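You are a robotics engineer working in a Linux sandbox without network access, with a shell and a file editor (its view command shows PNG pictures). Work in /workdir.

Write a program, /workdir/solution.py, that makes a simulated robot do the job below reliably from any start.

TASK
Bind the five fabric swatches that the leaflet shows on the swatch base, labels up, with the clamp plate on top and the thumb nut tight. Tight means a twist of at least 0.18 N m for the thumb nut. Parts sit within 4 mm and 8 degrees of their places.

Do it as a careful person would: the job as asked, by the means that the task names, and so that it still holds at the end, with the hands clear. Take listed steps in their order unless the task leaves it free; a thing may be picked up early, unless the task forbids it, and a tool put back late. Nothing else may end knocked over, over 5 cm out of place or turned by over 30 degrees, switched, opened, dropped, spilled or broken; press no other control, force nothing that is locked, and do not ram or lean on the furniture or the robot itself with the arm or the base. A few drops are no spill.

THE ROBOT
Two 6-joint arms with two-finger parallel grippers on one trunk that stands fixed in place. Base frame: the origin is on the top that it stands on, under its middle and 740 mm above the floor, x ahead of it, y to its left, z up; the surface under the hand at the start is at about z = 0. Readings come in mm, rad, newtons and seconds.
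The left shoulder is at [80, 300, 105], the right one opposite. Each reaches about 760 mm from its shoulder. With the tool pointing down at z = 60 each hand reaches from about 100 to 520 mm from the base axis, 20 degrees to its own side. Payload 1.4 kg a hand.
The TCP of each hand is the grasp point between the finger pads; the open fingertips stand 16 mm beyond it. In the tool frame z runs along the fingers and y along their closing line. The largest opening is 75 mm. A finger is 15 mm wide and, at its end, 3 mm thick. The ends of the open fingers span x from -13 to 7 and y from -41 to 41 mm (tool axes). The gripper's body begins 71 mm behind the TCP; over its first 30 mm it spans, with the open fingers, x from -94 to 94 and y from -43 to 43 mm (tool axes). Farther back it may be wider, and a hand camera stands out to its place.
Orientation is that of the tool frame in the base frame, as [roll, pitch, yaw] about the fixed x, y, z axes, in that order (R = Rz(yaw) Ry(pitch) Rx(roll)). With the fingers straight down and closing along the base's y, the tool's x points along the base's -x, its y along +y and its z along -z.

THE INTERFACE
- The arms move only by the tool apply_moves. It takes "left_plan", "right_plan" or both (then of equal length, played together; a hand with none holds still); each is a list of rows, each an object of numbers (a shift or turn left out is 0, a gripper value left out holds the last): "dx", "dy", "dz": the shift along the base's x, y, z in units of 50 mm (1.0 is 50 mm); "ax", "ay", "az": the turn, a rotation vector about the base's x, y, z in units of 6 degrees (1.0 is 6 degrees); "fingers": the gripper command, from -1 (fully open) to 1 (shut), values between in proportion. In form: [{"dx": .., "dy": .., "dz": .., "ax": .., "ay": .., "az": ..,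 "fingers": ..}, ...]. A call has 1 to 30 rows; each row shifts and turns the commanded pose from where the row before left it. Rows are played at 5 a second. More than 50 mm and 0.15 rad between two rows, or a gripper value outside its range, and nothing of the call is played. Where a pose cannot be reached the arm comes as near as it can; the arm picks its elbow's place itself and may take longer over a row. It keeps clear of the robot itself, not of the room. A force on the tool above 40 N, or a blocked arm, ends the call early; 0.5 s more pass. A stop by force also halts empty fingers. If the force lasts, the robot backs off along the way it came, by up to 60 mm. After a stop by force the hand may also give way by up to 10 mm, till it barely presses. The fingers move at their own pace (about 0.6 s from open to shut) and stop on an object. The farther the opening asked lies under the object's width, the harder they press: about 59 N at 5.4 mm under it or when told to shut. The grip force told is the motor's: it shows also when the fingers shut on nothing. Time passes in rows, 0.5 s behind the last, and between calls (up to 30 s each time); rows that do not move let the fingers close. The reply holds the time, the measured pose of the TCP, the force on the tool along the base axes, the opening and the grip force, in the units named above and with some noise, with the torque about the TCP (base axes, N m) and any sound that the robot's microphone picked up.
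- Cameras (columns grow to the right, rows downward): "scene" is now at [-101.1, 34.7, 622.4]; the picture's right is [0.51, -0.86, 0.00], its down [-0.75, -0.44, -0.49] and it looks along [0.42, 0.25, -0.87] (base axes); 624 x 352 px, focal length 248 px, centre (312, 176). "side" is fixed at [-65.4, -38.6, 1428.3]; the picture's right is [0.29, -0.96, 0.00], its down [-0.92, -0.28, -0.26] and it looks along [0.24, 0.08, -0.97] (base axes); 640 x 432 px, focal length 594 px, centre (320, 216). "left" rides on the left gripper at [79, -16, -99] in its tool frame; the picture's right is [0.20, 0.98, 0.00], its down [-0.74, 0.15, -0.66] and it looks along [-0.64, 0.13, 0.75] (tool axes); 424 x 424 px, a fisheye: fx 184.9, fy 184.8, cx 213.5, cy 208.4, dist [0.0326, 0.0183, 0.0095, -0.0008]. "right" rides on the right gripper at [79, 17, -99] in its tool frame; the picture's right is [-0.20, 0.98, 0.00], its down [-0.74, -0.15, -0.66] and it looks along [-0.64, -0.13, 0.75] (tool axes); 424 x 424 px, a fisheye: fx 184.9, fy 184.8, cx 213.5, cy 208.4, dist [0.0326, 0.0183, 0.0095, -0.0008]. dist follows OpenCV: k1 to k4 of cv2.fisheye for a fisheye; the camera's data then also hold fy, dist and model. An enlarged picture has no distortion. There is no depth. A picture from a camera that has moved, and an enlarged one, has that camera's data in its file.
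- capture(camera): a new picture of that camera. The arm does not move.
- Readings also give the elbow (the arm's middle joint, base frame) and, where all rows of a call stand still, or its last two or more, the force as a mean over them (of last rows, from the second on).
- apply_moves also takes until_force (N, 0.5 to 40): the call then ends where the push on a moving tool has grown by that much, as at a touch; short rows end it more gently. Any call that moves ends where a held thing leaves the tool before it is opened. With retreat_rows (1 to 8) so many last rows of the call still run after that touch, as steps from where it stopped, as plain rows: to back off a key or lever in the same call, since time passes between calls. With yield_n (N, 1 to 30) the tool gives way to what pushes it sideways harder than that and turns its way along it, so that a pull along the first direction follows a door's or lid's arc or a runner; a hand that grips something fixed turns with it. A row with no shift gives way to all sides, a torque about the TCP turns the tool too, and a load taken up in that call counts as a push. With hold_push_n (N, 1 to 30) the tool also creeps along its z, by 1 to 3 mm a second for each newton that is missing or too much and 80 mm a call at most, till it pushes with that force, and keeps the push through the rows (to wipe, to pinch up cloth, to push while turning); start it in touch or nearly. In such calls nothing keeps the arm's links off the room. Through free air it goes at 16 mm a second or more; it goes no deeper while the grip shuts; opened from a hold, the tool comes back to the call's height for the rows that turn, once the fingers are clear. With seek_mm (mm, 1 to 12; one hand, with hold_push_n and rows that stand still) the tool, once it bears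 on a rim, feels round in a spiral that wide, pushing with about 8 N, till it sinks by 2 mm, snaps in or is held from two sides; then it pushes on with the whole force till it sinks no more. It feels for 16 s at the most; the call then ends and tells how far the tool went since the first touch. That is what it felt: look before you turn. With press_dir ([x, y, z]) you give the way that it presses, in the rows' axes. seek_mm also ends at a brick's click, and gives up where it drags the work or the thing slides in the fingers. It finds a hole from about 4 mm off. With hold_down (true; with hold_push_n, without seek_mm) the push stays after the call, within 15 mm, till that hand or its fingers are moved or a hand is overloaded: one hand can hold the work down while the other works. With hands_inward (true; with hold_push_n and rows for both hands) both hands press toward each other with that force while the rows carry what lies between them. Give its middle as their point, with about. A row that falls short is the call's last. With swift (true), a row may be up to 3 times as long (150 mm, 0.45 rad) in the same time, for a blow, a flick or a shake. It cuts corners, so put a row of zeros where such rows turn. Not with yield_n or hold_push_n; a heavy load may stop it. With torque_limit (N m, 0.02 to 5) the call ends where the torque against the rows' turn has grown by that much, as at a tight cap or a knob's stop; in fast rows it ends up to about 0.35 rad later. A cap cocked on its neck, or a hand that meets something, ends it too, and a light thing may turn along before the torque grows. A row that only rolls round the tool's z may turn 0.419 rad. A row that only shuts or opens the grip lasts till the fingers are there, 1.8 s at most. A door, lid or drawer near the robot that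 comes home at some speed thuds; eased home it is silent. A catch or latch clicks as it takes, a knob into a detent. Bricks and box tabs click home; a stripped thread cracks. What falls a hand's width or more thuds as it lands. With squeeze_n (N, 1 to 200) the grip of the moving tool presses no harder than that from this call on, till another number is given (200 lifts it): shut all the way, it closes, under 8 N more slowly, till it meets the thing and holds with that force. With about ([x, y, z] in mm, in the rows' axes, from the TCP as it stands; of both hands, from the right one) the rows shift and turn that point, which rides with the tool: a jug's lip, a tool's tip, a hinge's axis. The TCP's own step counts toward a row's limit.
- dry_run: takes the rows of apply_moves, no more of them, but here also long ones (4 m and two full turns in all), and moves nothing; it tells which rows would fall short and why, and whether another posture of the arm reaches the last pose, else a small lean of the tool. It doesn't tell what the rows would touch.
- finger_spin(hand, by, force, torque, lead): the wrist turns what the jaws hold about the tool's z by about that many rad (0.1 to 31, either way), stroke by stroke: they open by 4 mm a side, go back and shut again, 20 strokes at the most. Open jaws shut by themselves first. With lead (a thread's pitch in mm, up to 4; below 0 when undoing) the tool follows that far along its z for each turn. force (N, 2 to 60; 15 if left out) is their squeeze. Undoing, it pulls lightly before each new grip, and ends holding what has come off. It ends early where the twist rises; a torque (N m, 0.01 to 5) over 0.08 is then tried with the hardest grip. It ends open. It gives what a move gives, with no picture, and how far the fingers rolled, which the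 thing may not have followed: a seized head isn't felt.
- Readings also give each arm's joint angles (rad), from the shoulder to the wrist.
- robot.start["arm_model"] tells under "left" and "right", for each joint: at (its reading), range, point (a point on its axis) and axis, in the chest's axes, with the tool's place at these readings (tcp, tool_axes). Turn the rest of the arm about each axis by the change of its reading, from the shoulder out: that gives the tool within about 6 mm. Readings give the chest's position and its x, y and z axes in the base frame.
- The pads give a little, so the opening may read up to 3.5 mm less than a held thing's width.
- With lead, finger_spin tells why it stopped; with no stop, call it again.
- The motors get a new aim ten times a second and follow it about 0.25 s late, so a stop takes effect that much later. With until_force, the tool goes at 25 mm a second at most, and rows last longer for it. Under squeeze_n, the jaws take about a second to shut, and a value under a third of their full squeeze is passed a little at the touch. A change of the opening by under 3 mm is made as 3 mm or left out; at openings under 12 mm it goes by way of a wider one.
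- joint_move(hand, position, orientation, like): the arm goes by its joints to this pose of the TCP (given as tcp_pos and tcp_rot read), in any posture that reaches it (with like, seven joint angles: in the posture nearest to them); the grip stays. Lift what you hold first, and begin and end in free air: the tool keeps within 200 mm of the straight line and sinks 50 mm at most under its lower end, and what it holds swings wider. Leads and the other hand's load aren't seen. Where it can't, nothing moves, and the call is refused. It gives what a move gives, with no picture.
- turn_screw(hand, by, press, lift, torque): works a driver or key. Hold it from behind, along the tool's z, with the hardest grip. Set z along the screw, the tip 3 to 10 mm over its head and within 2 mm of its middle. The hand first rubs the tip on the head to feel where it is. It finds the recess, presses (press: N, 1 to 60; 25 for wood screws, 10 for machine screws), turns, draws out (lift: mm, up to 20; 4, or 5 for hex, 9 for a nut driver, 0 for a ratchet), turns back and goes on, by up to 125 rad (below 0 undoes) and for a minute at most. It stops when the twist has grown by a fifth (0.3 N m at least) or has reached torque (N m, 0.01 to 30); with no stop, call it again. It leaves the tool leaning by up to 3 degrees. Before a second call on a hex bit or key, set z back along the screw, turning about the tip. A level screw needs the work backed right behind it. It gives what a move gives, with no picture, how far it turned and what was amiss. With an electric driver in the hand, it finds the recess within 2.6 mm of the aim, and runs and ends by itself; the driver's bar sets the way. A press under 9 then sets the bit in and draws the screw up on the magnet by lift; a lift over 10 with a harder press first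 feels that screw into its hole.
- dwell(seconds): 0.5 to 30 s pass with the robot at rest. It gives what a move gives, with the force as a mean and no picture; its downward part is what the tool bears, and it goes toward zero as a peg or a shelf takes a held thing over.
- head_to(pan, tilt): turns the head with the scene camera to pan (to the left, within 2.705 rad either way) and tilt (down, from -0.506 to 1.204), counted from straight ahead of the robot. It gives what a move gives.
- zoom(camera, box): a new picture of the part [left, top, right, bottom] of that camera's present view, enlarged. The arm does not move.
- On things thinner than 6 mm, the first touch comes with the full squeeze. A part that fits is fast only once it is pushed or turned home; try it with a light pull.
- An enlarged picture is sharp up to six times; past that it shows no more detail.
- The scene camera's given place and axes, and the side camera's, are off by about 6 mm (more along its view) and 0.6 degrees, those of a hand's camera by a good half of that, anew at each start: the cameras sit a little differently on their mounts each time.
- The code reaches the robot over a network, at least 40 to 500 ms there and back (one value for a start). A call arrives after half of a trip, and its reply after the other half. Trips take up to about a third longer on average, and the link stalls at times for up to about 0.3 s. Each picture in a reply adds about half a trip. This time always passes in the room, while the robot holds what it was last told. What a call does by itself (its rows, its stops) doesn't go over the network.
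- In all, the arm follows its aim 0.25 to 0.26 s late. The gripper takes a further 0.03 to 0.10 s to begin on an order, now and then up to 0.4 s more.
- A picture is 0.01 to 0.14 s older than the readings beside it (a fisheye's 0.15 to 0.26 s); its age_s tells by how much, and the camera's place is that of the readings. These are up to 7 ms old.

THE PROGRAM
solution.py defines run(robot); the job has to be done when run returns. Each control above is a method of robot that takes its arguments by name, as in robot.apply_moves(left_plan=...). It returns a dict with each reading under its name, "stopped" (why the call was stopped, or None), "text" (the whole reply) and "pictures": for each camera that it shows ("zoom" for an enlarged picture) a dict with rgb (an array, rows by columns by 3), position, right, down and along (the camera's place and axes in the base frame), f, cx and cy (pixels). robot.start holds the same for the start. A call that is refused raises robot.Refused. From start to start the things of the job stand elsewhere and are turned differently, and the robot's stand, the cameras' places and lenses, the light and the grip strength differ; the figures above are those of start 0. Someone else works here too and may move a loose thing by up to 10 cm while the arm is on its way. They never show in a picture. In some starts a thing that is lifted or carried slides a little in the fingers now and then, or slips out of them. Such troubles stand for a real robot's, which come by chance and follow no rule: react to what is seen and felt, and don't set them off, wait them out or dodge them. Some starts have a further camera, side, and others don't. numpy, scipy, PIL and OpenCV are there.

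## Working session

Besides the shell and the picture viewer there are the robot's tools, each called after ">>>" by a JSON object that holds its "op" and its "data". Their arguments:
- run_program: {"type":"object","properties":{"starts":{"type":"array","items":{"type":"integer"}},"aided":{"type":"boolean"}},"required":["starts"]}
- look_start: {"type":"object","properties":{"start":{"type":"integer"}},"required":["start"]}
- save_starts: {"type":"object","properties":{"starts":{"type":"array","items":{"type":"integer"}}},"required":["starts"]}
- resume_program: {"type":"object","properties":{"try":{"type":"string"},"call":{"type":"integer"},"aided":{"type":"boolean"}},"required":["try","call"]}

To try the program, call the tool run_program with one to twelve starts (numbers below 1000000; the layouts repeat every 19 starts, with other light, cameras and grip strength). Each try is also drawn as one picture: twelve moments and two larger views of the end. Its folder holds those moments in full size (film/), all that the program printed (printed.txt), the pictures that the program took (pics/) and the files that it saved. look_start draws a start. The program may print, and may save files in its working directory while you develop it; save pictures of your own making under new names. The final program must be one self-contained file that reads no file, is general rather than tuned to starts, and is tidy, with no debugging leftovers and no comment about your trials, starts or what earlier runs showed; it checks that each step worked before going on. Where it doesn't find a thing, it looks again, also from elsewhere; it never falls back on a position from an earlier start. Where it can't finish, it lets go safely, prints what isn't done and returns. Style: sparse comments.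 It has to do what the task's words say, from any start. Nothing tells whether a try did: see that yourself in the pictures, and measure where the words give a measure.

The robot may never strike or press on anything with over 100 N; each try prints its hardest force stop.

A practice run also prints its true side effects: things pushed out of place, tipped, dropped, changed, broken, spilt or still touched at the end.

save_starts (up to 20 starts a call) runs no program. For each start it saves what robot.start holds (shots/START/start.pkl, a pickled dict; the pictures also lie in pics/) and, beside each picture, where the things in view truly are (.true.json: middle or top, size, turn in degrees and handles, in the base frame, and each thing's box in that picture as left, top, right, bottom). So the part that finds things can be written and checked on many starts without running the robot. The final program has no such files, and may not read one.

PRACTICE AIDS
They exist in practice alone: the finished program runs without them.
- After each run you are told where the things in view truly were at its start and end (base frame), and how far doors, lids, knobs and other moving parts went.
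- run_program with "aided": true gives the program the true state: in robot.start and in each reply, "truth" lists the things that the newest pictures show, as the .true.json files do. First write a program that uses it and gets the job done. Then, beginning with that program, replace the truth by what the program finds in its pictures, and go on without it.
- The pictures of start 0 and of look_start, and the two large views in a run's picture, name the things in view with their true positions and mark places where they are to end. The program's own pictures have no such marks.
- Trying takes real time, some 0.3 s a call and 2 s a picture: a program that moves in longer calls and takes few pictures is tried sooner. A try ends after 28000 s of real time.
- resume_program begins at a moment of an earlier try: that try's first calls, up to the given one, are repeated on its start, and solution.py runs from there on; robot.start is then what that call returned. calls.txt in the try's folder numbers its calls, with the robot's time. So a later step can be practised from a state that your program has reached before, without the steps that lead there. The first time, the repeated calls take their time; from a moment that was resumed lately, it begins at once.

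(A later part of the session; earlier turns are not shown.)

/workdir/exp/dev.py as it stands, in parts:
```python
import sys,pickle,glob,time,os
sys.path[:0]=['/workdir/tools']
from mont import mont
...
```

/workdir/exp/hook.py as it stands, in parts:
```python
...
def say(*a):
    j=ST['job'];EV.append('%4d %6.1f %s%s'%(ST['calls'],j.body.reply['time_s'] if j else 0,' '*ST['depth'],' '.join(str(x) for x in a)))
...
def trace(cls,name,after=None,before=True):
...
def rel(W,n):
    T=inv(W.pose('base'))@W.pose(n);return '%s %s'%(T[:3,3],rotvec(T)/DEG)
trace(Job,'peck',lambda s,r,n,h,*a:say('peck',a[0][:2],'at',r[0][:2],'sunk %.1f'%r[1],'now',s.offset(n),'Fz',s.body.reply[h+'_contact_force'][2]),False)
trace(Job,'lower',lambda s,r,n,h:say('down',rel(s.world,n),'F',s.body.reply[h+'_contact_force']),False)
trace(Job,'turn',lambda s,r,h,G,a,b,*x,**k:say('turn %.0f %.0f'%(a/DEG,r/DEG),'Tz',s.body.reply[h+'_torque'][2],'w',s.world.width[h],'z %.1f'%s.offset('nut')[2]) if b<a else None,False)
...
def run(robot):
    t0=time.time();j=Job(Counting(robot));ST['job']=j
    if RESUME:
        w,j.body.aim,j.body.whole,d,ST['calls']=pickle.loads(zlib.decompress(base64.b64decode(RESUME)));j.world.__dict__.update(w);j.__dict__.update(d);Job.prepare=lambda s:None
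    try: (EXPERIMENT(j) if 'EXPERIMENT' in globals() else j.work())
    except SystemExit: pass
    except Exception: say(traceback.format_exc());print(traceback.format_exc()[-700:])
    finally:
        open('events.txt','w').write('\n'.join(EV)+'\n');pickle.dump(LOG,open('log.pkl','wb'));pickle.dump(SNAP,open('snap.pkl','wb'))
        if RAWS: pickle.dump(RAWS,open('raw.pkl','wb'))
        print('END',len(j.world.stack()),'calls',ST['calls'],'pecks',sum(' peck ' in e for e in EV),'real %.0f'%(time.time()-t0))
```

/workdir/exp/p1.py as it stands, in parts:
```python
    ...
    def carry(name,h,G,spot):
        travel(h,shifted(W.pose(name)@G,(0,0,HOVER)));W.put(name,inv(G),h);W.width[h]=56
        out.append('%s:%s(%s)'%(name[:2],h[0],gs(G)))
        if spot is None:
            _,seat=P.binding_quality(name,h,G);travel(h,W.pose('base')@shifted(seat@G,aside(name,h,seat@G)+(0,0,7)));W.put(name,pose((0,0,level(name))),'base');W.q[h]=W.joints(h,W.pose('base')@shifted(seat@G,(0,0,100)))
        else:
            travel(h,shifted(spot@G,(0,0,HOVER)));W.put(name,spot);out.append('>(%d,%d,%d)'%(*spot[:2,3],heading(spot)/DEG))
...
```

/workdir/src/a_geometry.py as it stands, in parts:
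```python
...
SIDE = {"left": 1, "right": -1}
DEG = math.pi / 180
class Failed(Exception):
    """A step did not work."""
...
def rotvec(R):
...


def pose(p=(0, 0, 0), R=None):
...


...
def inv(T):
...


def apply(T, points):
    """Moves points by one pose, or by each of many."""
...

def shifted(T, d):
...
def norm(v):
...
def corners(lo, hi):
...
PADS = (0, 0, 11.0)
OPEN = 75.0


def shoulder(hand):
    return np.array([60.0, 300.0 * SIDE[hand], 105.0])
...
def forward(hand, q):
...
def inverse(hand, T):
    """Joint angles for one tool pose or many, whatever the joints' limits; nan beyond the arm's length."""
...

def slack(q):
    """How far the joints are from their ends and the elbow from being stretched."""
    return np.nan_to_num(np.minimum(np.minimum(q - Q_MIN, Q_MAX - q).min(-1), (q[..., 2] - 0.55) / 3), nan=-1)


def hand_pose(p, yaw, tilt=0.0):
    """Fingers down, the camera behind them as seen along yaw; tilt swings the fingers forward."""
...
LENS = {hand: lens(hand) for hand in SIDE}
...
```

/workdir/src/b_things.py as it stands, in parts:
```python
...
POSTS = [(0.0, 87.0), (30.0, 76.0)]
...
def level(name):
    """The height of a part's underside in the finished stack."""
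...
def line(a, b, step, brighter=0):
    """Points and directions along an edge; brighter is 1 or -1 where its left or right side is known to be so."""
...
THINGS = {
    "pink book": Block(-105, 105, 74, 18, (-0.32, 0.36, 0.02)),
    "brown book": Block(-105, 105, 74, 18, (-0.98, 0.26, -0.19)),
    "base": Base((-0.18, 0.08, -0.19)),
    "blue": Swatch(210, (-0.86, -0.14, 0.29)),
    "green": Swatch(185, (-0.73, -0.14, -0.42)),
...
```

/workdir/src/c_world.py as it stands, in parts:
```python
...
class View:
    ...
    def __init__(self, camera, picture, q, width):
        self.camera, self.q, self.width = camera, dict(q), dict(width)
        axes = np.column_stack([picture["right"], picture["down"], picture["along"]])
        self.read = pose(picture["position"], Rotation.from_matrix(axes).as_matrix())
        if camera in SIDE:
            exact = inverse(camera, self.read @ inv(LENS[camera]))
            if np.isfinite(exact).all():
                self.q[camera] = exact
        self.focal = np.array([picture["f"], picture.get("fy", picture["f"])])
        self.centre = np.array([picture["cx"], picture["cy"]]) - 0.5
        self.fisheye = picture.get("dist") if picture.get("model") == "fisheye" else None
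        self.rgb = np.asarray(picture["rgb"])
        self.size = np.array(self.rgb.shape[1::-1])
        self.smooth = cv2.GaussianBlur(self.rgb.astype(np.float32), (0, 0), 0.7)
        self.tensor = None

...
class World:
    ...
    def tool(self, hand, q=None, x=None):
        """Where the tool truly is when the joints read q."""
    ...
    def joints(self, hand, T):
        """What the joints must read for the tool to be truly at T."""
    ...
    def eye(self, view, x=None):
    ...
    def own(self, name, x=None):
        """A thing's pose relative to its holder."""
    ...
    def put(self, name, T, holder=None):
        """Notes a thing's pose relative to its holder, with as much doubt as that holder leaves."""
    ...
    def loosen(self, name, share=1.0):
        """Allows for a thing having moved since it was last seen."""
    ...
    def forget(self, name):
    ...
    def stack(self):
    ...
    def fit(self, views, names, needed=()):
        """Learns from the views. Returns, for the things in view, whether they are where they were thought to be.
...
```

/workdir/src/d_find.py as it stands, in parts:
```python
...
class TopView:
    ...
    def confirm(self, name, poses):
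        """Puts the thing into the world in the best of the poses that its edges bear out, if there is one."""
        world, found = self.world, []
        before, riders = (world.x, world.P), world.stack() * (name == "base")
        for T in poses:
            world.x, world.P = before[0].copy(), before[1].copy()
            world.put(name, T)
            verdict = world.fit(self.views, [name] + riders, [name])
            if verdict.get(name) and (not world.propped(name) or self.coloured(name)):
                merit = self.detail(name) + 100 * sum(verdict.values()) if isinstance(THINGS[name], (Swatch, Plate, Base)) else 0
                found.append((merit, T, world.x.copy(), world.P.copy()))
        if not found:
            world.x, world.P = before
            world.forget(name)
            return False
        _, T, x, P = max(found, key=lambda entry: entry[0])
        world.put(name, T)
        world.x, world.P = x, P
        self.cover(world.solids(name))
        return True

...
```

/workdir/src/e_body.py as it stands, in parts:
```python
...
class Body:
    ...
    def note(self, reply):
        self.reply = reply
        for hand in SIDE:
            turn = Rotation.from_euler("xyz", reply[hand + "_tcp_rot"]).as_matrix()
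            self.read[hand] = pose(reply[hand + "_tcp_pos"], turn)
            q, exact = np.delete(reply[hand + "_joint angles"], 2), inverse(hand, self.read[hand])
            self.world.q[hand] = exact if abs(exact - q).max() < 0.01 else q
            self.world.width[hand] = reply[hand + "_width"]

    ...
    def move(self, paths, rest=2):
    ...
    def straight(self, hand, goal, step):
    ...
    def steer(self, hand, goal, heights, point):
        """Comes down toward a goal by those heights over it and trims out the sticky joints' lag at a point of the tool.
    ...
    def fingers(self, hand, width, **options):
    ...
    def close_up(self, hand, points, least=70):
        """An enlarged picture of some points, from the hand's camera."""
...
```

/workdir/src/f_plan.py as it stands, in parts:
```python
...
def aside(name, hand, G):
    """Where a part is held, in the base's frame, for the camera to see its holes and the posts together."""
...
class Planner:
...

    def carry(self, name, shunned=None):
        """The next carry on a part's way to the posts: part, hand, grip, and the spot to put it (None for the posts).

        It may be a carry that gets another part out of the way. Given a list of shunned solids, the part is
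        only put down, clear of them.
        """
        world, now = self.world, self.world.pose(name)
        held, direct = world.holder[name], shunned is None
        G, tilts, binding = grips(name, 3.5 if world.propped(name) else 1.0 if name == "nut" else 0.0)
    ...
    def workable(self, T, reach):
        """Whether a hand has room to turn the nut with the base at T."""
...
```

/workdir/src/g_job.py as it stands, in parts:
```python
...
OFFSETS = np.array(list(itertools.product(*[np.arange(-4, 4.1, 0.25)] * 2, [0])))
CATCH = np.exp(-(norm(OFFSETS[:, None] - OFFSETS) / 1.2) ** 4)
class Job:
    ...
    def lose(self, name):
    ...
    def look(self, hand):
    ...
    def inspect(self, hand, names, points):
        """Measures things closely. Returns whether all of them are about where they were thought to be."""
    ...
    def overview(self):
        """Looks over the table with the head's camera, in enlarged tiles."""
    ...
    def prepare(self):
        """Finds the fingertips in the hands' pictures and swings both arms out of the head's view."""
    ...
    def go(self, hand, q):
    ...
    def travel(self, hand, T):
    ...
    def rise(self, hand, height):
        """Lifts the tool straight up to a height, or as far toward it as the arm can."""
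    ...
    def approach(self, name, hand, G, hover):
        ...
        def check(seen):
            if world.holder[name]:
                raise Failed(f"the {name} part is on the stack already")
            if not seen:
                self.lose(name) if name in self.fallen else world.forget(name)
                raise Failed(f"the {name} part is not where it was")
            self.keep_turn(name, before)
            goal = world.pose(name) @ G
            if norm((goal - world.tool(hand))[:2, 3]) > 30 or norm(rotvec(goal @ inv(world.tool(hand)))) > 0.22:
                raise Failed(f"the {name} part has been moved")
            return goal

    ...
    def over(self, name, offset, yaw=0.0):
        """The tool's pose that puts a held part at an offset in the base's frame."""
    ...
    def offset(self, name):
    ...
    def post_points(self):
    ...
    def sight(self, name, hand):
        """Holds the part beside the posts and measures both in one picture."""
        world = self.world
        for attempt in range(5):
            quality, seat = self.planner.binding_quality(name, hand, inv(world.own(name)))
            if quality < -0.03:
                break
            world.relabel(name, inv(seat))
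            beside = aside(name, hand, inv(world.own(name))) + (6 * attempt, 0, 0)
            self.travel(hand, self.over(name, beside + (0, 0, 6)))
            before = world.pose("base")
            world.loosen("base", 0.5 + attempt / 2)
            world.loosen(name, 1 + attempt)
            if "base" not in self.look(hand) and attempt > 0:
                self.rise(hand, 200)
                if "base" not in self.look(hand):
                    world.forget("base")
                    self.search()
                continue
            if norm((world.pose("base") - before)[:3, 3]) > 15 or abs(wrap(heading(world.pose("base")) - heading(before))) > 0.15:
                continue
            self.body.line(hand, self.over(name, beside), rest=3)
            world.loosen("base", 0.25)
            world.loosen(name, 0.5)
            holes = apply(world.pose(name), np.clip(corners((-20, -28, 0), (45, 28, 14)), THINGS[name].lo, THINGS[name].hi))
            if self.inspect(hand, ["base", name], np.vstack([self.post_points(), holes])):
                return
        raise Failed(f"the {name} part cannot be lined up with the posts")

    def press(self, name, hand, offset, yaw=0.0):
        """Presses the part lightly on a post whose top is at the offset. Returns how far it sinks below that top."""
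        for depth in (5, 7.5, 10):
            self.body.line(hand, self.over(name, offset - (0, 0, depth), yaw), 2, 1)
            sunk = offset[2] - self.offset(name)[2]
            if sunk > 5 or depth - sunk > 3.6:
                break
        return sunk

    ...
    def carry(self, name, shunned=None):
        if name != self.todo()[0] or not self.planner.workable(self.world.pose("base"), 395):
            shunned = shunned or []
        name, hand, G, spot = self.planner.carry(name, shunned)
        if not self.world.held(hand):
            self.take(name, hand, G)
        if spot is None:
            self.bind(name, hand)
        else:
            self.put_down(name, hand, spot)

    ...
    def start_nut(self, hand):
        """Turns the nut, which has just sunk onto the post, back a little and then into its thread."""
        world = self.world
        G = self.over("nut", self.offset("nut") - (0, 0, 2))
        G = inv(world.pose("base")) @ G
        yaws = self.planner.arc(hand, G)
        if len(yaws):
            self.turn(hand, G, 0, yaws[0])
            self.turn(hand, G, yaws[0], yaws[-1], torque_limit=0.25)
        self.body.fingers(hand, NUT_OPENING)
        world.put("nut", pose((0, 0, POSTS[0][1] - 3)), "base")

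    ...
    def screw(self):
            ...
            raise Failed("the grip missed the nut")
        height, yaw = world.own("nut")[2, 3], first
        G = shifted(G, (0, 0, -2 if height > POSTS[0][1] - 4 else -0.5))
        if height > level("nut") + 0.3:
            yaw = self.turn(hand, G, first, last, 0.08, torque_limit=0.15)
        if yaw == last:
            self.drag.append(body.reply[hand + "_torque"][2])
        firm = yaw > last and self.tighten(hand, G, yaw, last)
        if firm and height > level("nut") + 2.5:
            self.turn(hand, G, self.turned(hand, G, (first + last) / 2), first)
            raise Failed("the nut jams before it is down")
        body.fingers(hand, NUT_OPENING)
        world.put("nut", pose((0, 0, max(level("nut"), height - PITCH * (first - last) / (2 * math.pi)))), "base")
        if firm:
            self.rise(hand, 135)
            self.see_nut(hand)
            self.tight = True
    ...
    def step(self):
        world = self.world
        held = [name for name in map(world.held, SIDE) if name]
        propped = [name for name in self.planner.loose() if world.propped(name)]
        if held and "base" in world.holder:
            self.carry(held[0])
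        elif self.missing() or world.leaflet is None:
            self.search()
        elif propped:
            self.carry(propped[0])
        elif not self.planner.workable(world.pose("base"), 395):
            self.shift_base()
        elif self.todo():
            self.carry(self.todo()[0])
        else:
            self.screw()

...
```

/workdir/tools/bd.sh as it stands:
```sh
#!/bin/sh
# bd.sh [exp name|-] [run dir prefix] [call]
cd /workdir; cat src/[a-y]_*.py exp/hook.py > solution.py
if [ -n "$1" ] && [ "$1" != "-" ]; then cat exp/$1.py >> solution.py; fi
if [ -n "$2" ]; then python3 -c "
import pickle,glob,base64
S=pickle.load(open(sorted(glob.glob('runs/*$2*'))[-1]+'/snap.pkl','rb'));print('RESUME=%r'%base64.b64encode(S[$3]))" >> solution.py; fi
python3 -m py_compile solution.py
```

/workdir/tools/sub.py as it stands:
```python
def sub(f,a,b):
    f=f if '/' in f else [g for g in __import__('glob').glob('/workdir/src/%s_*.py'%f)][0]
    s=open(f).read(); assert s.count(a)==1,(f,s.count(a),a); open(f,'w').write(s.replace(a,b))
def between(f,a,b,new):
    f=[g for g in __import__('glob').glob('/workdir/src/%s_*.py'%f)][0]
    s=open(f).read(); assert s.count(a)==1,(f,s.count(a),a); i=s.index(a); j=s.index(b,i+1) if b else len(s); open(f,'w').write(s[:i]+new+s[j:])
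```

```bash
cd /workdir && cat > exp/w3.py <<'EOF'

def thread(j,name,hand):
    import copy
    b=j.body;W=j.world
    beside=aside(name,hand,inv(W.own(name)));T=j.over(name,beside)
    r=(T[:3,3]-shoulder(hand))*(1,1,0);r/=norm(r);t=np.cross((0,0,1),r);B=W.pose('base')[:3,:3]
    say('radial',r,'in base',B.T@r)
    x0,P0=W.x.copy(),W.P.copy()
    for lab,d,step in [('t+',t*8,4),('t-',-t*8,4),('t+',t*8,4),('t-',-t*8,4),('t+',t*3,4),('t-',-t*3,4),('t+',t*40,12),('t-',-t*15,12),('r+',r*8,4),('r-',-r*8,4),('t+',t*8,4),('z',np.array([0,0,10.]),4),('t-',-t*8,4),('z',np.array([0,0,10.]),4)]:
        W.x,W.P=x0.copy(),P0.copy()
        b.line(hand,shifted(T,d+(0,0,4)),step);b.line(hand,T,step,3)
        o0=j.offset(name);R0=rotvec(inv(W.pose('base'))@W.pose(name))
        W.loosen('base',.5)
        holes = apply(W.pose(name), np.clip(corners((-20, -28, 0), (45, 28, 14)), THINGS[name].lo, THINGS[name].hi))
        ok=W.fit([b.close_up(hand,np.vstack([j.post_points(),holes]))],['base',name]+W.stack(),['base',name])
        e=B@(j.offset(name)-o0);lag=B@(o0-beside)
        say(lab,norm(d).round(),'seen-read t %.2f r %.2f z %.2f yaw %.2f'%(e@t,e@r,e[2],(rotvec(inv(W.pose('base'))@W.pose(name))-R0)[2]/DEG),'| lag t %.2f r %.2f z %.2f'%(lag@t,lag@r,lag[2]),all(ok.values()))
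    raise SystemExit
Job.thread=thread
EOF
tools/bd.sh w3 020_start38 154
```

```text
(no output)
```

>>> {"op": "resume_program", "data": {"try": "020_start38", "call": 154}}

```text
start 38: the program ran to its end; ended at 308 s after 58 calls; force stops 0; side effects: sw clay is still touched; picture: runs/023_start38/film.png
truly, at the start (base frame, mm): swatch base middle [400.0, 224.0, 44.0], turned -89.0 degrees; blue swatch middle [400.0, -116.0, 5.0], turned -95.0 degrees; green swatch middle [366.0, 333.0, 5.0], turned 92.0 degrees; orange swatch middle [348.0, 511.0, 5.0], turned -89.0 degrees; brown swatch middle [304.0, 94.0, 5.0], turned 64.0 degrees; cream swatch middle [372.0, 436.0, 5.0], turned 86.0 degrees; clamp plate middle [200.0, -188.0, 5.0], turned -13.0 degrees; thumb nut middle [90.0, 135.0, 7.0], turned 74.0 degrees; pink catalogue middle [404.0, -355.0, 9.0], turned -93.0 degrees; leaflet middle [650.0, 277.0, 133.0], turned -90.0 degrees; purple swatch middle [354.0, -20.0, 5.0], turned 90.0 degrees; grey swatch middle [354.0, 600.0, 5.0], turned 90.0 degrees
truly, at the end (base frame, mm): swatch base middle [339.0, 212.0, 44.0], turned -97.0 degrees; blue swatch middle [347.0, 212.0, 23.0], turned -97.0 degrees; green swatch middle [359.0, 210.0, 33.0], turned -97.0 degrees; orange swatch middle [387.0, 252.0, 104.0], turned -97.0 degrees; brown swatch middle [304.0, 94.0, 5.0], turned 64.0 degrees; cream swatch middle [372.0, 436.0, 5.0], turned 86.0 degrees; clamp plate middle [200.0, -188.0, 5.0], turned -13.0 degrees; thumb nut middle [90.0, 135.0, 7.0], turned 74.0 degrees; leaflet middle [650.0, 277.0, 133.0], turned -90.0 degrees; purple swatch middle [354.0, -20.0, 5.0], turned 90.0 degrees; grey swatch middle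 [354.0, 600.0, 5.0], turned 90.0 degrees; pink catalogue middle [404.0, -355.0, 9.0], turned -93.0 degrees
END 2 calls 212 pecks 0 real 58
```

```bash
cd /workdir && tail -16 runs/023_start38/events.txt | cut -c1-200
```

```text
 170  253.7  inspect ['base', 'orange'] True [-10.92 -42.46  98.81] [ 0.22  0.06 -0.48]
 170  253.7 radial [ 0.99 -0.13  0.  ] in base [-1.  0. -0.]
 173  257.5 t+ 8.0 seen-read t 1.55 r 0.15 z 0.08 yaw 0.18 | lag t -3.33 r 0.90 z 1.79 True
 176  261.4 t- 8.0 seen-read t -0.45 r -0.05 z 0.11 yaw -0.12 | lag t -4.66 r -0.16 z 0.81 True
 179  265.3 t+ 8.0 seen-read t 1.87 r -0.21 z 0.02 yaw 0.29 | lag t -3.44 r -0.86 z -0.18 True
 182  269.1 t- 8.0 seen-read t -0.31 r -0.01 z 0.08 yaw -0.14 | lag t -4.60 r -0.45 z 0.52 True
 185  272.5 t+ 3.0 seen-read t 1.62 r 0.18 z 0.05 yaw 0.07 | lag t -3.76 r -0.16 z 0.93 True
 188  275.9 t- 3.0 seen-read t -0.35 r 0.07 z 0.03 yaw -0.07 | lag t -3.91 r -0.35 z 0.73 True
 191  280.1 t+ 40.0 seen-read t 0.83 r -0.42 z 0.05 yaw -0.02 | lag t -4.22 r -0.59 z -0.49 True
 194  283.5 t- 15.0 seen-read t -0.14 r -0.04 z 0.09 yaw -0.06 | lag t -5.06 r -0.60 z -0.08 True
 197  287.2 r+ 8.0 seen-read t -0.03 r -0.55 z 0.01 yaw 0.02 | lag t -3.65 r -0.14 z -1.55 True
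 200  291.0 r- 8.0 seen-read t -0.46 r -0.09 z 0.14 yaw -0.07 | lag t -3.39 r -1.92 z 0.52 True
 203  295.0 t+ 8.0 seen-read t 1.64 r 0.23 z 0.03 yaw 0.20 | lag t -2.29 r 0.04 z 2.45 True
 206  299.2 z 10.0 seen-read t 1.78 r 0.41 z 0.03 yaw 0.35 | lag t -3.62 r -0.17 z 2.18 True
 209  303.2 t- 8.0 seen-read t -0.18 r -0.12 z 0.05 yaw -0.05 | lag t -3.95 r -0.84 z 0.22 True
 212  307.3 z 10.0 seen-read t -0.20 r 0.14 z 0.06 yaw 0.02 | lag t -3.34 r 0.14 z 1.27 True
```

```bash
cd /workdir && cat > exp/w4.py <<'EOF'

def EXPERIMENT(j):
    b=j.body;W=j.world
    j.prepare();j.overview()
    for hand in SIDE:
        j.go(hand,np.array([0.3,0.15,1.53,1.46,1.57,0.]));seen=j.look(hand);seen=[n for n in j.look(hand)]
        tc=W.tool(hand)[:3,3];names=[n for n in seen if n in THINGS and n not in('base','nut') and 'book' not in n]
        if not names: continue
        name=min(names,key=lambda n:norm((W.pose(n)[:3,3]-tc)[:2]));p=W.pose(name)[:3,3]
        d=p[:2]-shoulder(hand)[:2];r=np.clip(norm(d),220,400);p=shoulder(hand)[:2]+d/norm(d)*r
        T=hand_pose((*p,85),math.atan2(d[1],d[0]))
        try: j.travel(hand,T)
        except Failed: continue
        j.look(hand);pts=apply(W.pose(name),corners((-20,-28,0),(50,28,10)));j.inspect(hand,[name],pts)
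        q0=W.joints(hand,T);x0=W.x.copy();P0=W.P.copy();out=''
        for k in range(6):
            e=[]
            for s in (1,-1,1,-1):
                dq=np.eye(6)[k]*s*(2,2,2,3,3,4)[k]*DEG
                if k in(1,2) and s>0: dq*=.8
                b.move({hand:b.straight(hand,forward(hand,q0+dq),5)},1);b.move({hand:b.straight(hand,forward(hand,q0),3)},3)
                W.x=x0.copy();W.P=np.eye(len(x0))*1e-12;i=W.index[hand,'play'];W.P[i,i]=(.03*DEG)**2;W.P[i[k],i[k]]=(.5*DEG)**2;W.seen_at[hand]=W.q[hand]
                v=b.close_up(hand,pts);W.seen_at[hand]=v.q[hand];ok=W.fit([v],[name]);e.append(W.x[i[k]]/DEG if ok.get(name) else np.nan)
            out+=' j%d %.2f %.2f'%(k,e[0]-e[1],e[2]-e[3])
        W.x,W.P=x0,P0
        print(hand,'r %.0f'%r,out);j.rise(hand,150)
EOF
tools/bd.sh w4
```

```text
(no output)
```

>>> {"op": "run_program", "data": {"starts": [20,22,23,39]}}

```text
start 20: the program ran to its end; ended at 197 s after 172 calls; force stops 0; side effects: none; picture: runs/024_start20/film.png
truly, at the start (base frame, mm): swatch base middle [392.0, 166.0, 44.0], turned -98.0 degrees; blue swatch middle [330.0, -156.0, 5.0], turned -91.0 degrees; green swatch middle [345.0, 281.0, 5.0], turned 85.0 degrees; orange swatch middle [322.0, 467.0, 5.0], turned -84.0 degrees; brown swatch middle [311.0, 39.0, 5.0], turned 75.0 degrees; cream swatch middle [334.0, 368.0, 5.0], turned -94.0 degrees; clamp plate middle [363.0, -270.0, 5.0], turned 83.0 degrees; thumb nut middle [217.0, -285.0, 7.0], turned -3.0 degrees; pink catalogue middle [404.0, -405.0, 9.0], turned -93.0 degrees; purple swatch middle [354.0, -70.0, 5.0], turned 90.0 degrees; grey swatch middle [354.0, 550.0, 5.0], turned 90.0 degrees; leaflet middle [665.0, 166.0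, 133.0], turned -91.0 degrees; brown catalogue middle [414.0, 705.0, 9.0], turned -86.0 degrees
truly, at the end (base frame, mm): swatch base middle [392.0, 166.0, 44.0], turned -98.0 degrees; blue swatch middle [330.0, -156.0, 5.0], turned -91.0 degrees; green swatch middle [345.0, 281.0, 5.0], turned 85.0 degrees; orange swatch middle [322.0, 467.0, 5.0], turned -84.0 degrees; brown swatch middle [311.0, 39.0, 5.0], turned 75.0 degrees; cream swatch middle [334.0, 368.0, 5.0], turned -94.0 degrees; clamp plate middle [363.0, -270.0, 5.0], turned 83.0 degrees; thumb nut middle [217.0, -285.0, 7.0], turned -3.0 degrees; pink catalogue middle [404.0, -405.0, 9.0], turned -93.0 degrees; purple swatch middle [354.0, -70.0, 5.0], turned 90.0 degrees; grey swatch middle [354.0, 550.0, 5.0], turned 90.0 degrees; brown catalogue middle [414.0, 705.0, 9.0], turned -86.0 degrees
left r 220  j0 0.27 0.38 j1 0.11 0.03 j2 0.02 -0.02 j3 0.11 0.07 j4 0.27 0.35 j5 0.17 0.16
right r 317  j0 0.22 0.23 j1 0.18 0.16 j2 -0.03 0.01 j3 0.09 0.13 j4 0.43 0.11 j5 0.18 -0.12
END 0 calls 172 pecks 0 real 135

start 22: the program ran to its end; ended at 208 s after 172 calls; force stops 0; side effects: none; picture: runs/024_start22/film.png
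truly, at the start (base frame, mm): swatch base middle [399.0, 81.0, 44.0], turned -84.0 degrees; blue swatch middle [343.0, -194.0, 5.0], turned -91.0 degrees; green swatch middle [239.0, 209.0, 5.0], turned -74.0 degrees; orange swatch middle [387.0, 424.0, 5.0], turned -92.0 degrees; brown swatch middle [459.0, 200.0, 5.0], turned -101.0 degrees; cream swatch middle [385.0, 326.0, 5.0], turned -84.0 degrees; clamp plate middle [207.0, -334.0, 5.0], turned -70.0 degrees; thumb nut middle [494.0, -174.0, 7.0], turned -40.0 degrees; pink catalogue middle [404.0, -455.0, 9.0], turned -93.0 degrees; purple swatch middle [354.0, -120.0, 5.0], turned 90.0 degrees; grey swatch middle [354.0, 500.0, 5.0], turned 90.0 degrees; leaflet middle [656.0, 140.0, 133.0], turned -92.0 degrees; brown catalogue middle [414.0, 655.0, 9.0], turned -86.0 degrees
truly, at the end (base frame, mm): swatch base middle [399.0, 81.0, 44.0], turned -84.0 degrees; blue swatch middle [343.0, -194.0, 5.0], turned -91.0 degrees; green swatch middle [239.0, 209.0, 5.0], turned -74.0 degrees; orange swatch middle [387.0, 424.0, 5.0], turned -92.0 degrees; brown swatch middle [459.0, 200.0, 5.0], turned -101.0 degrees; cream swatch middle [385.0, 326.0, 5.0], turned -84.0 degrees; clamp plate middle [207.0, -334.0, 5.0], turned -70.0 degrees; thumb nut middle [494.0, -174.0, 7.0], turned -40.0 degrees; purple swatch middle [354.0, -120.0, 5.0], turned 90.0 degrees; grey swatch middle [354.0, 500.0, 5.0], turned 90.0 degrees; brown catalogue middle [414.0, 655.0, 9.0], turned -86.0 degrees; pink catalogue middle [404.0, -455.0, 9.0], turned -93.0 degrees; leaflet middle [656.0, 140.0, 133.0], turned -92.0 degrees
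left r 254  j0 0.30 0.32 j1 0.03 0.04 j2 -0.04 0.01 j3 0.11 0.11 j4 0.13 0.24 j5 0.14 0.04
right r 293  j0 0.26 0.33 j1 0.03 0.10 j2 -0.02 0.02 j3 0.21 0.16 j4 0.55 0.20 j5 0.04 0.03
END 0 calls 172 pecks 0 real 134

start 23: the program ran to its end; ended at 256 s after 172 calls; force stops 0; side effects: none; picture: runs/024_start23/film.png
truly, at the start (base frame, mm): swatch base middle [265.0, 152.0, 44.0], turned -94.0 degrees; blue swatch middle [179.0, -141.0, 5.0], turned 14.0 degrees; green swatch middle [469.0, 316.0, 5.0], turned -170.0 degrees; orange swatch middle [372.0, 509.0, 5.0], turned -80.0 degrees; brown swatch middle [461.0, 126.0, 5.0], turned 168.0 degrees; cream swatch middle [306.0, 394.0, 5.0], turned -121.0 degrees; clamp plate middle [488.0, -99.0, 5.0], turned -15.0 degrees; thumb nut middle [218.0, 53.0, 7.0], turned 169.0 degrees; pink catalogue middle [404.0, -355.0, 9.0], turned -93.0 degrees; leaflet middle [650.0, 160.0, 133.0], turned -93.0 degrees; purple swatch middle [354.0, -20.0, 5.0], turned 90.0 degrees; grey swatch middle [354.0, 600.0, 5.0], turned 90.0 degrees
truly, at the end (base frame, mm): swatch base middle [265.0, 152.0, 44.0], turned -94.0 degrees; blue swatch middle [179.0, -141.0, 5.0], turned 14.0 degrees; green swatch middle [469.0, 316.0, 5.0], turned -170.0 degrees; orange swatch middle [372.0, 509.0, 5.0], turned -80.0 degrees; brown swatch middle [461.0, 126.0, 5.0], turned 168.0 degrees; cream swatch middle [306.0, 394.0, 5.0], turned -121.0 degrees; clamp plate middle [488.0, -99.0, 5.0], turned -15.0 degrees; thumb nut middle [218.0, 53.0, 7.0], turned 169.0 degrees; purple swatch middle [354.0, -20.0, 5.0], turned 90.0 degrees; pink catalogue middle [404.0, -355.0, 9.0], turned -93.0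 degrees; grey swatch middle [354.0, 600.0, 5.0], turned 90.0 degrees; leaflet middle [650.0, 160.0, 133.0], turned -93.0 degrees; brown catalogue middle [414.0, 755.0, 9.0], turned -86.0 degrees
left r 268  j0 0.32 0.25 j1 0.15 0.04 j2 0.02 0.00 j3 0.12 0.07 j4 0.18 0.31 j5 0.09 0.05
right r 400  j0 0.31 0.32 j1 0.14 0.07 j2 0.05 0.01 j3 0.13 0.07 j4 0.32 0.29 j5 -0.08 0.02
END 0 calls 172 pecks 0 real 151

start 39: the program ran to its end; ended at 215 s after 172 calls; force stops 0; side effects: none; picture: runs/024_start39/film.png
truly, at the start (base frame, mm): swatch base middle [392.0, 166.0, 44.0], turned -98.0 degrees; blue swatch middle [330.0, -156.0, 5.0], turned -91.0 degrees; green swatch middle [345.0, 281.0, 5.0], turned 85.0 degrees; orange swatch middle [322.0, 467.0, 5.0], turned -84.0 degrees; brown swatch middle [311.0, 39.0, 5.0], turned 75.0 degrees; cream swatch middle [334.0, 368.0, 5.0], turned -94.0 degrees; clamp plate middle [363.0, -270.0, 5.0], turned 83.0 degrees; thumb nut middle [217.0, -285.0, 7.0], turned -3.0 degrees; pink catalogue middle [404.0, -405.0, 9.0], turned -93.0 degrees; purple swatch middle [354.0, -70.0, 5.0], turned 90.0 degrees; grey swatch middle [354.0, 550.0, 5.0], turned 90.0 degrees; leaflet middle [665.0, 166.0, 133.0], turned -91.0 degrees; brown catalogue middle [414.0, 705.0, 9.0], turned -86.0 degrees
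truly, at the end (base frame, mm): swatch base middle [392.0, 166.0, 44.0], turned -98.0 degrees; blue swatch middle [330.0, -156.0, 5.0], turned -91.0 degrees; green swatch middle [345.0, 281.0, 5.0], turned 85.0 degrees; orange swatch middle [322.0, 467.0, 5.0], turned -84.0 degrees; brown swatch middle [311.0, 39.0, 5.0], turned 75.0 degrees; cream swatch middle [334.0, 368.0, 5.0], turned -94.0 degrees; clamp plate middle [363.0, -270.0, 5.0], turned 83.0 degrees; thumb nut middle [217.0, -285.0, 7.0], turned -3.0 degrees; pink catalogue middle [404.0, -405.0, 9.0], turned -93.0 degrees; purple swatch middle [354.0, -70.0, 5.0], turned 90.0 degrees; grey swatch middle [354.0, 550.0, 5.0], turned 90.0 degrees; brown catalogue middle [414.0, 705.0, 9.0], turned -86.0 degrees
left r 220  j0 0.36 0.38 j1 -0.08 -0.03 j2 -0.04 -0.01 j3 0.15 0.07 j4 0.33 0.18 j5 0.16 0.15
right r 322  j0 0.27 0.29 j1 0.08 0.08 j2 -0.01 0.01 j3 0.14 0.13 j4 0.49 0.25 j5 0.27 0.03
END 0 calls 172 pecks 0 real 139
```

```bash
cd /workdir && cat > tmp/ed.py <<'EOF'
import sys; sys.path.insert(0,'/workdir/tools')
from sub import *
sub('a','''OPEN = 75.0

''','''OPEN = 75.0
BACKLASH = np.array([0.15, 0, 0, 0.05, 0.12, 0.05]) * DEG

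''')
sub('a','''def slack(q):''','''def trail(links, motors):
    """The links' angles after their motors have moved: they follow only once the backlash is taken up."""
    return np.clip(links, motors - BACKLASH, motors + BACKLASH)


def slack(q):''')
sub('c','''            exact = inverse(camera, self.read @ inv(LENS[camera]))
            if np.isfinite(exact).all():
                self.q[camera] = exact
''','''            motors = inverse(camera, self.read @ inv(LENS[camera]))
            if np.isfinite(motors).all():
                self.q[camera] = trail(q[camera], motors)
''')
sub('e','''            self.world.q[hand] = exact if abs(exact - q).max() < 0.01 else q
''','''            self.world.q[hand] = trail(self.world.q.get(hand, q), exact if abs(exact - q).max() < 0.01 else q)
''')
sub('g','''                self.lose(name) if name in self.fallen else world.forget(name)
''','''                world.forget(name)
''')
sub('g','''            self.travel(hand, self.over(name, beside + (0, 0, 6)))
''','''            way = world.pose("base")[:3, 3] - shoulder(hand)
            self.travel(hand, shifted(self.over(name, beside), (-0.02 * way[1], 0.02 * way[0], 6)))
''')
between('g','    def press(self','    def carry(self','''    def press(self, name, hand, offset, yaw):
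        """Presses the part lightly on a post whose top is at the offset. Returns how far it sinks below that top."""
        for depth in (5, 7.5, 10):
            self.body.line(hand, self.over(name, offset - (0, 0, depth), yaw), 2, 1)
            sunk = offset[2] - self.offset(name)[2]
            if sunk > 5 or depth - sunk > 3.6:
                break
        return sunk

    def peck(self, name, hand, post, offset, yaw=0.0):
        """Tries the part on a post at an offset. Returns where it came down and how far it sank."""
        body, offset = self.body, offset + (0, 0, POSTS[post][1])
        hole, goal = self.world.own(name)[:3, 3], self.over(name, offset, yaw)
        heights = (7, 5.5, 4, 2.5) if post else (12, 9, 6.5, 4.5, 3)
        for attempt in range(4):
            error = body.steer(hand, goal, heights[-4:] if attempt else heights, hole)
            if norm(error[:2]) < 0.55 + 0.2 * attempt:
                break
            body.trim += 0.7 * error * (1, 1, 0)
        before = self.offset(name)
        sunk = self.press(name, hand, offset, yaw)
        return (before + self.offset(name)) * (0.5, 0.5, 0), sunk

    def thread(self, name, hand, tries):
        """Feels for the threaded post with the part's hole, at the likeliest place first. Returns whether it went on."""
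        self.body.line(hand, self.over(name, (0, 0, 101)))
        way = hand, self.world.own(name)[0, 0] > 0
        bias = self.bias.get(way, np.zeros(3)) * (name != "nut")
        odds, needed = np.exp(-norm(OFFSETS - bias) / 0.8), 4.5
        if name == "nut":
            needed = self.peck(name, hand, 0, np.array([0, 4.0, 0]))[1] + 1.3
        for _ in range(tries):
            place, sunk = self.peck(name, hand, 0, OFFSETS[(CATCH @ odds).argmax()])
            if sunk > needed:
                self.bias[way] = (bias + self.offset(name)) * (0.5, 0.5, 0)
                return True
            if name == "nut":
                needed = min(needed, sunk + 1.3)
            odds *= 1 - 0.95 * np.exp(-(norm(OFFSETS - place) / 1.3) ** 4)
        return False

    def centre(self, name, hand, side):
        """Leans the part's hole on the threaded post from four sides. Returns the offset in the middle."""
        middle = self.offset(name) * (1, 1, 0)
        for axis, way in enumerate(np.eye(3)[:2]):
            ends = []
            for push in (4.5 * side, -4.5 * side):
                self.body.line(hand, self.over(name, middle + push * way + (0, 0, POSTS[1][1] + 4)), 2, 1)
                ends.append(self.offset(name)[axis])
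            middle[axis] = np.mean(ends)
        return middle

    def thread_second(self, name, hand):
        """Feels for the second post by turning a part that is on the threaded post. Returns whether it went on."""
        if self.press(name, hand, self.offset(name) * (1, 1, 0) + (0, 0, POSTS[1][1]), 0) > 4:
            return True
        for side in (1, -1, 1, -1):
            self.body.line(hand, self.over(name, self.offset(name) * (1, 1, 0) + (0, 0, POSTS[1][1] + 5)), 3, 0)
            middle = self.centre(name, hand, side)
            if any(self.peck(name, hand, 1, middle, side * turn * DEG)[1] > 4 for turn in (0.8, 2, 3.2, 4.4)):
                return True
        return False

    def lower(self, name, hand):
        """Leads a part that is on both posts down to the stack and leaves it there."""
        world, body, offset = self.world, self.body, self.offset(name) * (1, 1, 0)
        for depth in (1, 4, 7):
            body.line(hand, self.over(name, offset + (0, 0, level(name) - depth)), 4)
            if self.offset(name)[2] < level(name) + 0.5 * depth:
                break
        else:
            raise Failed(f"the {name} part sticks on the posts")
        body.fingers(hand, OPEN)
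        world.put(name, pose((0, 0, level(name))), "base")
        self.rise(hand, 120)
        world.loosen("base", 0.5)
        if not self.inspect(hand, ["base", name], self.post_points()) and name not in self.look(hand):
            self.lose(name)
            raise Failed(f"the {name} part is not seen on the stack")

    def bind(self, name, hand):
        for tries in (4, 7, 10):
            self.sight(name, hand)
            if self.thread(name, hand, tries):
                if name == "nut":
                    return self.start_nut(hand)
                if self.thread_second(name, hand):
                    return self.lower(name, hand)
            self.rise(hand, self.over(name, (0, 0, 101))[2, 3])
        raise Failed(f"the {name} part does not go onto the posts")

    def in_reach(self):
        return self.planner.workable(self.world.pose("base"), 405 if self.world.stack() else 387)

''')
sub('g','not self.planner.workable(self.world.pose("base"), 395)','not self.in_reach()')
sub('g','not self.planner.workable(world.pose("base"), 395)','not self.in_reach()')
sub('g','''        G = self.over("nut", self.offset("nut") - (0, 0, 2))
        G = inv(world.pose("base")) @ G
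''','''        G = pose(self.offset("nut") - (0, 0, 2)) @ inv(world.own("nut"))
''')
sub('g','level("nut") + 2.5','level("nut") + 3.8')
sub('/workdir/exp/hook.py',"""say('peck',a[0][:2],'at',r[0][:2],'sunk %.1f'%r[1],'now',s.offset(n),'Fz',s.body.reply[h+'_contact_force'][2]),False)
trace(Job,'lower',lambda s,r,n,h:say('down',rel(s.world,n),'F',s.body.reply[h+'_contact_force']),False)""",
"""say('peck',a[0],n,a[1][:2],'%.1f'%(a[2]/DEG if len(a)>2 else 0),'at',r[0][:2],'sunk %.1f'%r[1],'now',rel(s.world,n),'Fz',s.body.reply[h+'_contact_force'][2]),False)
trace(Job,'centre',lambda s,r,*a:say('centre',r[:2]),False)
trace(Job,'thread_second',lambda s,r,n,h:say('second',r,rel(s.world,n)),False)""")
sub('/workdir/exp/hook.py',"""'pecks',sum(' peck ' in e for e in EV)""","""'pecks',sum(' peck 0' in e for e in EV),sum(' peck 1' in e for e in EV)""")
EOF
python3 tmp/ed.py && tools/bd.sh && cat exp/dev.py | head -50; cat exp/p1.py | head -60
```

```text
import sys,pickle,glob,time,os
sys.path[:0]=['/workdir/tools']
from mont import mont
_src=''.join(open(f).read() for f in sorted(glob.glob('/workdir/src/[a-y]_*.py')))
open('/workdir/tmp/built.py','w').write(_src)
exec(compile(_src,'/workdir/tmp/built.py','exec'))
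np.set_printoptions(precision=2,suppress=True,linewidth=170)
NAMES={'swatch base':'base','clamp plate':'plate','thumb nut':'nut','pink catalogue':'pink book','brown catalogue':'brown book'}
def short(n): return NAMES.get(n,'far' if 'catalogue' in n else n.split()[0])
def truth_pose(t):
    th=THINGS[short(t['name'])];T=flat(t['centre'][0],t['centre'][1],math.radians(t['yaw']-90))
    return T@pose(-th.middle*(1,1,0))
def rundir(s): return glob.glob(f'/workdir/runs/00[78]_start{s}')[0]
def mkview(l):
    r=l['read'];return View(l['cam'],l['pic'],{h:np.delete(np.array(r[h+'_joint angles']),2) for h in SIDE},{h:r[h+'_width'] for h in SIDE})
def load(s):
    L=pickle.load(open((rundir(s) if isinstance(s,int) else s)+'/log.pkl','rb'))
    for l in L: l['view']=mkview(l)
    return L
def draw(W,view,names=None,k=1.5,solids=False):
    im=cv2.resize(view.rgb[:,:,::-1],None,fx=k,fy=k,interpolation=cv2.INTER_CUBIC);eye=W.eye(view)
    if solids:
        u,v=np.meshgrid(np.arange(0,im.shape[1],2),np.arange(0,im.shape[0],2));d=(np.dstack([u,v]).reshape(-1,2)/k-view.centre)/view.focal
        if view.fisheye is None: D=np.c_[d,np.ones(len(d))]
        else:
            r=norm(d)+1e-9;t=r.copy()
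            for _ in range(8): t=r/np.polyval([*view.fisheye[::-1],1],t*t)
            D=np.c_[d/r[:,None]*np.sin(t)[:,None],np.cos(t)]
        m=hidden(W.robot_solids(view)+FOOT_PLATES,eye[:3,3],apply(eye,D*2000)).reshape(u.shape).astype(np.uint8)
        cs,_=cv2.findContours(m,cv2.RETR_LIST,cv2.CHAIN_APPROX_NONE);cv2.drawContours(im,[c*2 for c in cs],-1,(255,255,0),1)
    os_=W.outlines(view,names or list(W.holder),W.x)
    for o,(px,n) in zip(os_,W.traces(os_,W.x)):
        e=view.edge_offsets(px,n,o.signs,2.5)
        for p,ee in zip(px,e): cv2.circle(im,tuple(((p+.5)*k-.5).round().astype(int)),1,(0,255,0) if abs(ee)<1.6 else (0,0,255),-1)
    return im
from dev import *
def layout(i):
    T=pickle.load(open(f'/workdir/tmp/layout{i}.pkl','rb'));T=list(T.values()) if isinstance(T,dict) else T
    W=World();W.q={h:PARK.copy() for h in SIDE};W.width={h:75 for h in SIDE}
    for t in T:
        n=short(t['name'])
        if n in THINGS: W.put(n,truth_pose(t))
        if n=='leaflet': W.leaflet=flat(*t['centre'][:2],math.radians(t['yaw']+90))@pose((-96,0,0))
    return W
def gs(G): return 'x%d y%d t%d'%(G[0,3],(heading(G@pose(R=DOWN))/DEG),round(math.asin(G[2,0])/DEG))
def sim(W,verbose=False):
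    P=Planner(W);out=[];carries=0
    def travel(h,T):
        o=[x for x in SIDE if x!=h][0]
        if abs(W.q[o]-PARK).max()>.1: P.route(o,PARK);W.q[o]=PARK.copy()
        q=W.joints(h,T);r=P.route(h,q);W.q[h]=q
        if len(r)>2: out.append('~'*(len(r)-2))
    def carry(name,h,G,spot):
        travel(h,shifted(W.pose(name)@G,(0,0,HOVER)));W.put(name,inv(G),h);W.width[h]=56
        out.append('%s:%s(%s)'%(name[:2],h[0],gs(G)))
        if spot is None:
            _,seat=P.binding_quality(name,h,G);travel(h,W.pose('base')@shifted(seat@G,aside(name,h,seat@G)+(0,0,7)));W.put(name,pose((0,0,level(name))),'base');W.q[h]=W.joints(h,W.pose('base')@shifted(seat@G,(0,0,100)))
        else:
            travel(h,shifted(spot@G,(0,0,HOVER)));W.put(name,spot);out.append('>(%d,%d,%d)'%(*spot[:2,3],heading(spot)/DEG))
        W.width[h]=75
    try:
      for it in range(30):
        todo=[n for n in ORDER+['nut'] if n not in W.stack()]
        if not todo: break
        if not P.workable(W.pose('base'),395):
            h,G,goal,bl,sw=P.shift()
            if bl: carry(*P.carry(bl[0],[sw]));carries+=1;continue
            travel(h,shifted(W.pose('base')@G,(0,0,62)));d=goal[:2,3]-W.pose('base')[:2,3];out.append('BASE:%s(%s) %d %d %d'%(h[0],gs(G),*d,wrap(heading(goal)-heading(W.pose('base')))/DEG));W.put('base',goal);W.q[h]=W.joints(h,shifted(goal@G,(0,0,62)));continue
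        carry(*P.carry(todo[0]));carries+=1
    except Failed as e: out.append('FAILED %s'%e)
    return carries,out
if __name__=='__main__':
  for i in eval(sys.argv[1]):
    t=time.time();c,out=sim(layout(i));print(i,c,'%.0fs'%(time.time()-t),' '.join(out),flush=True)
```

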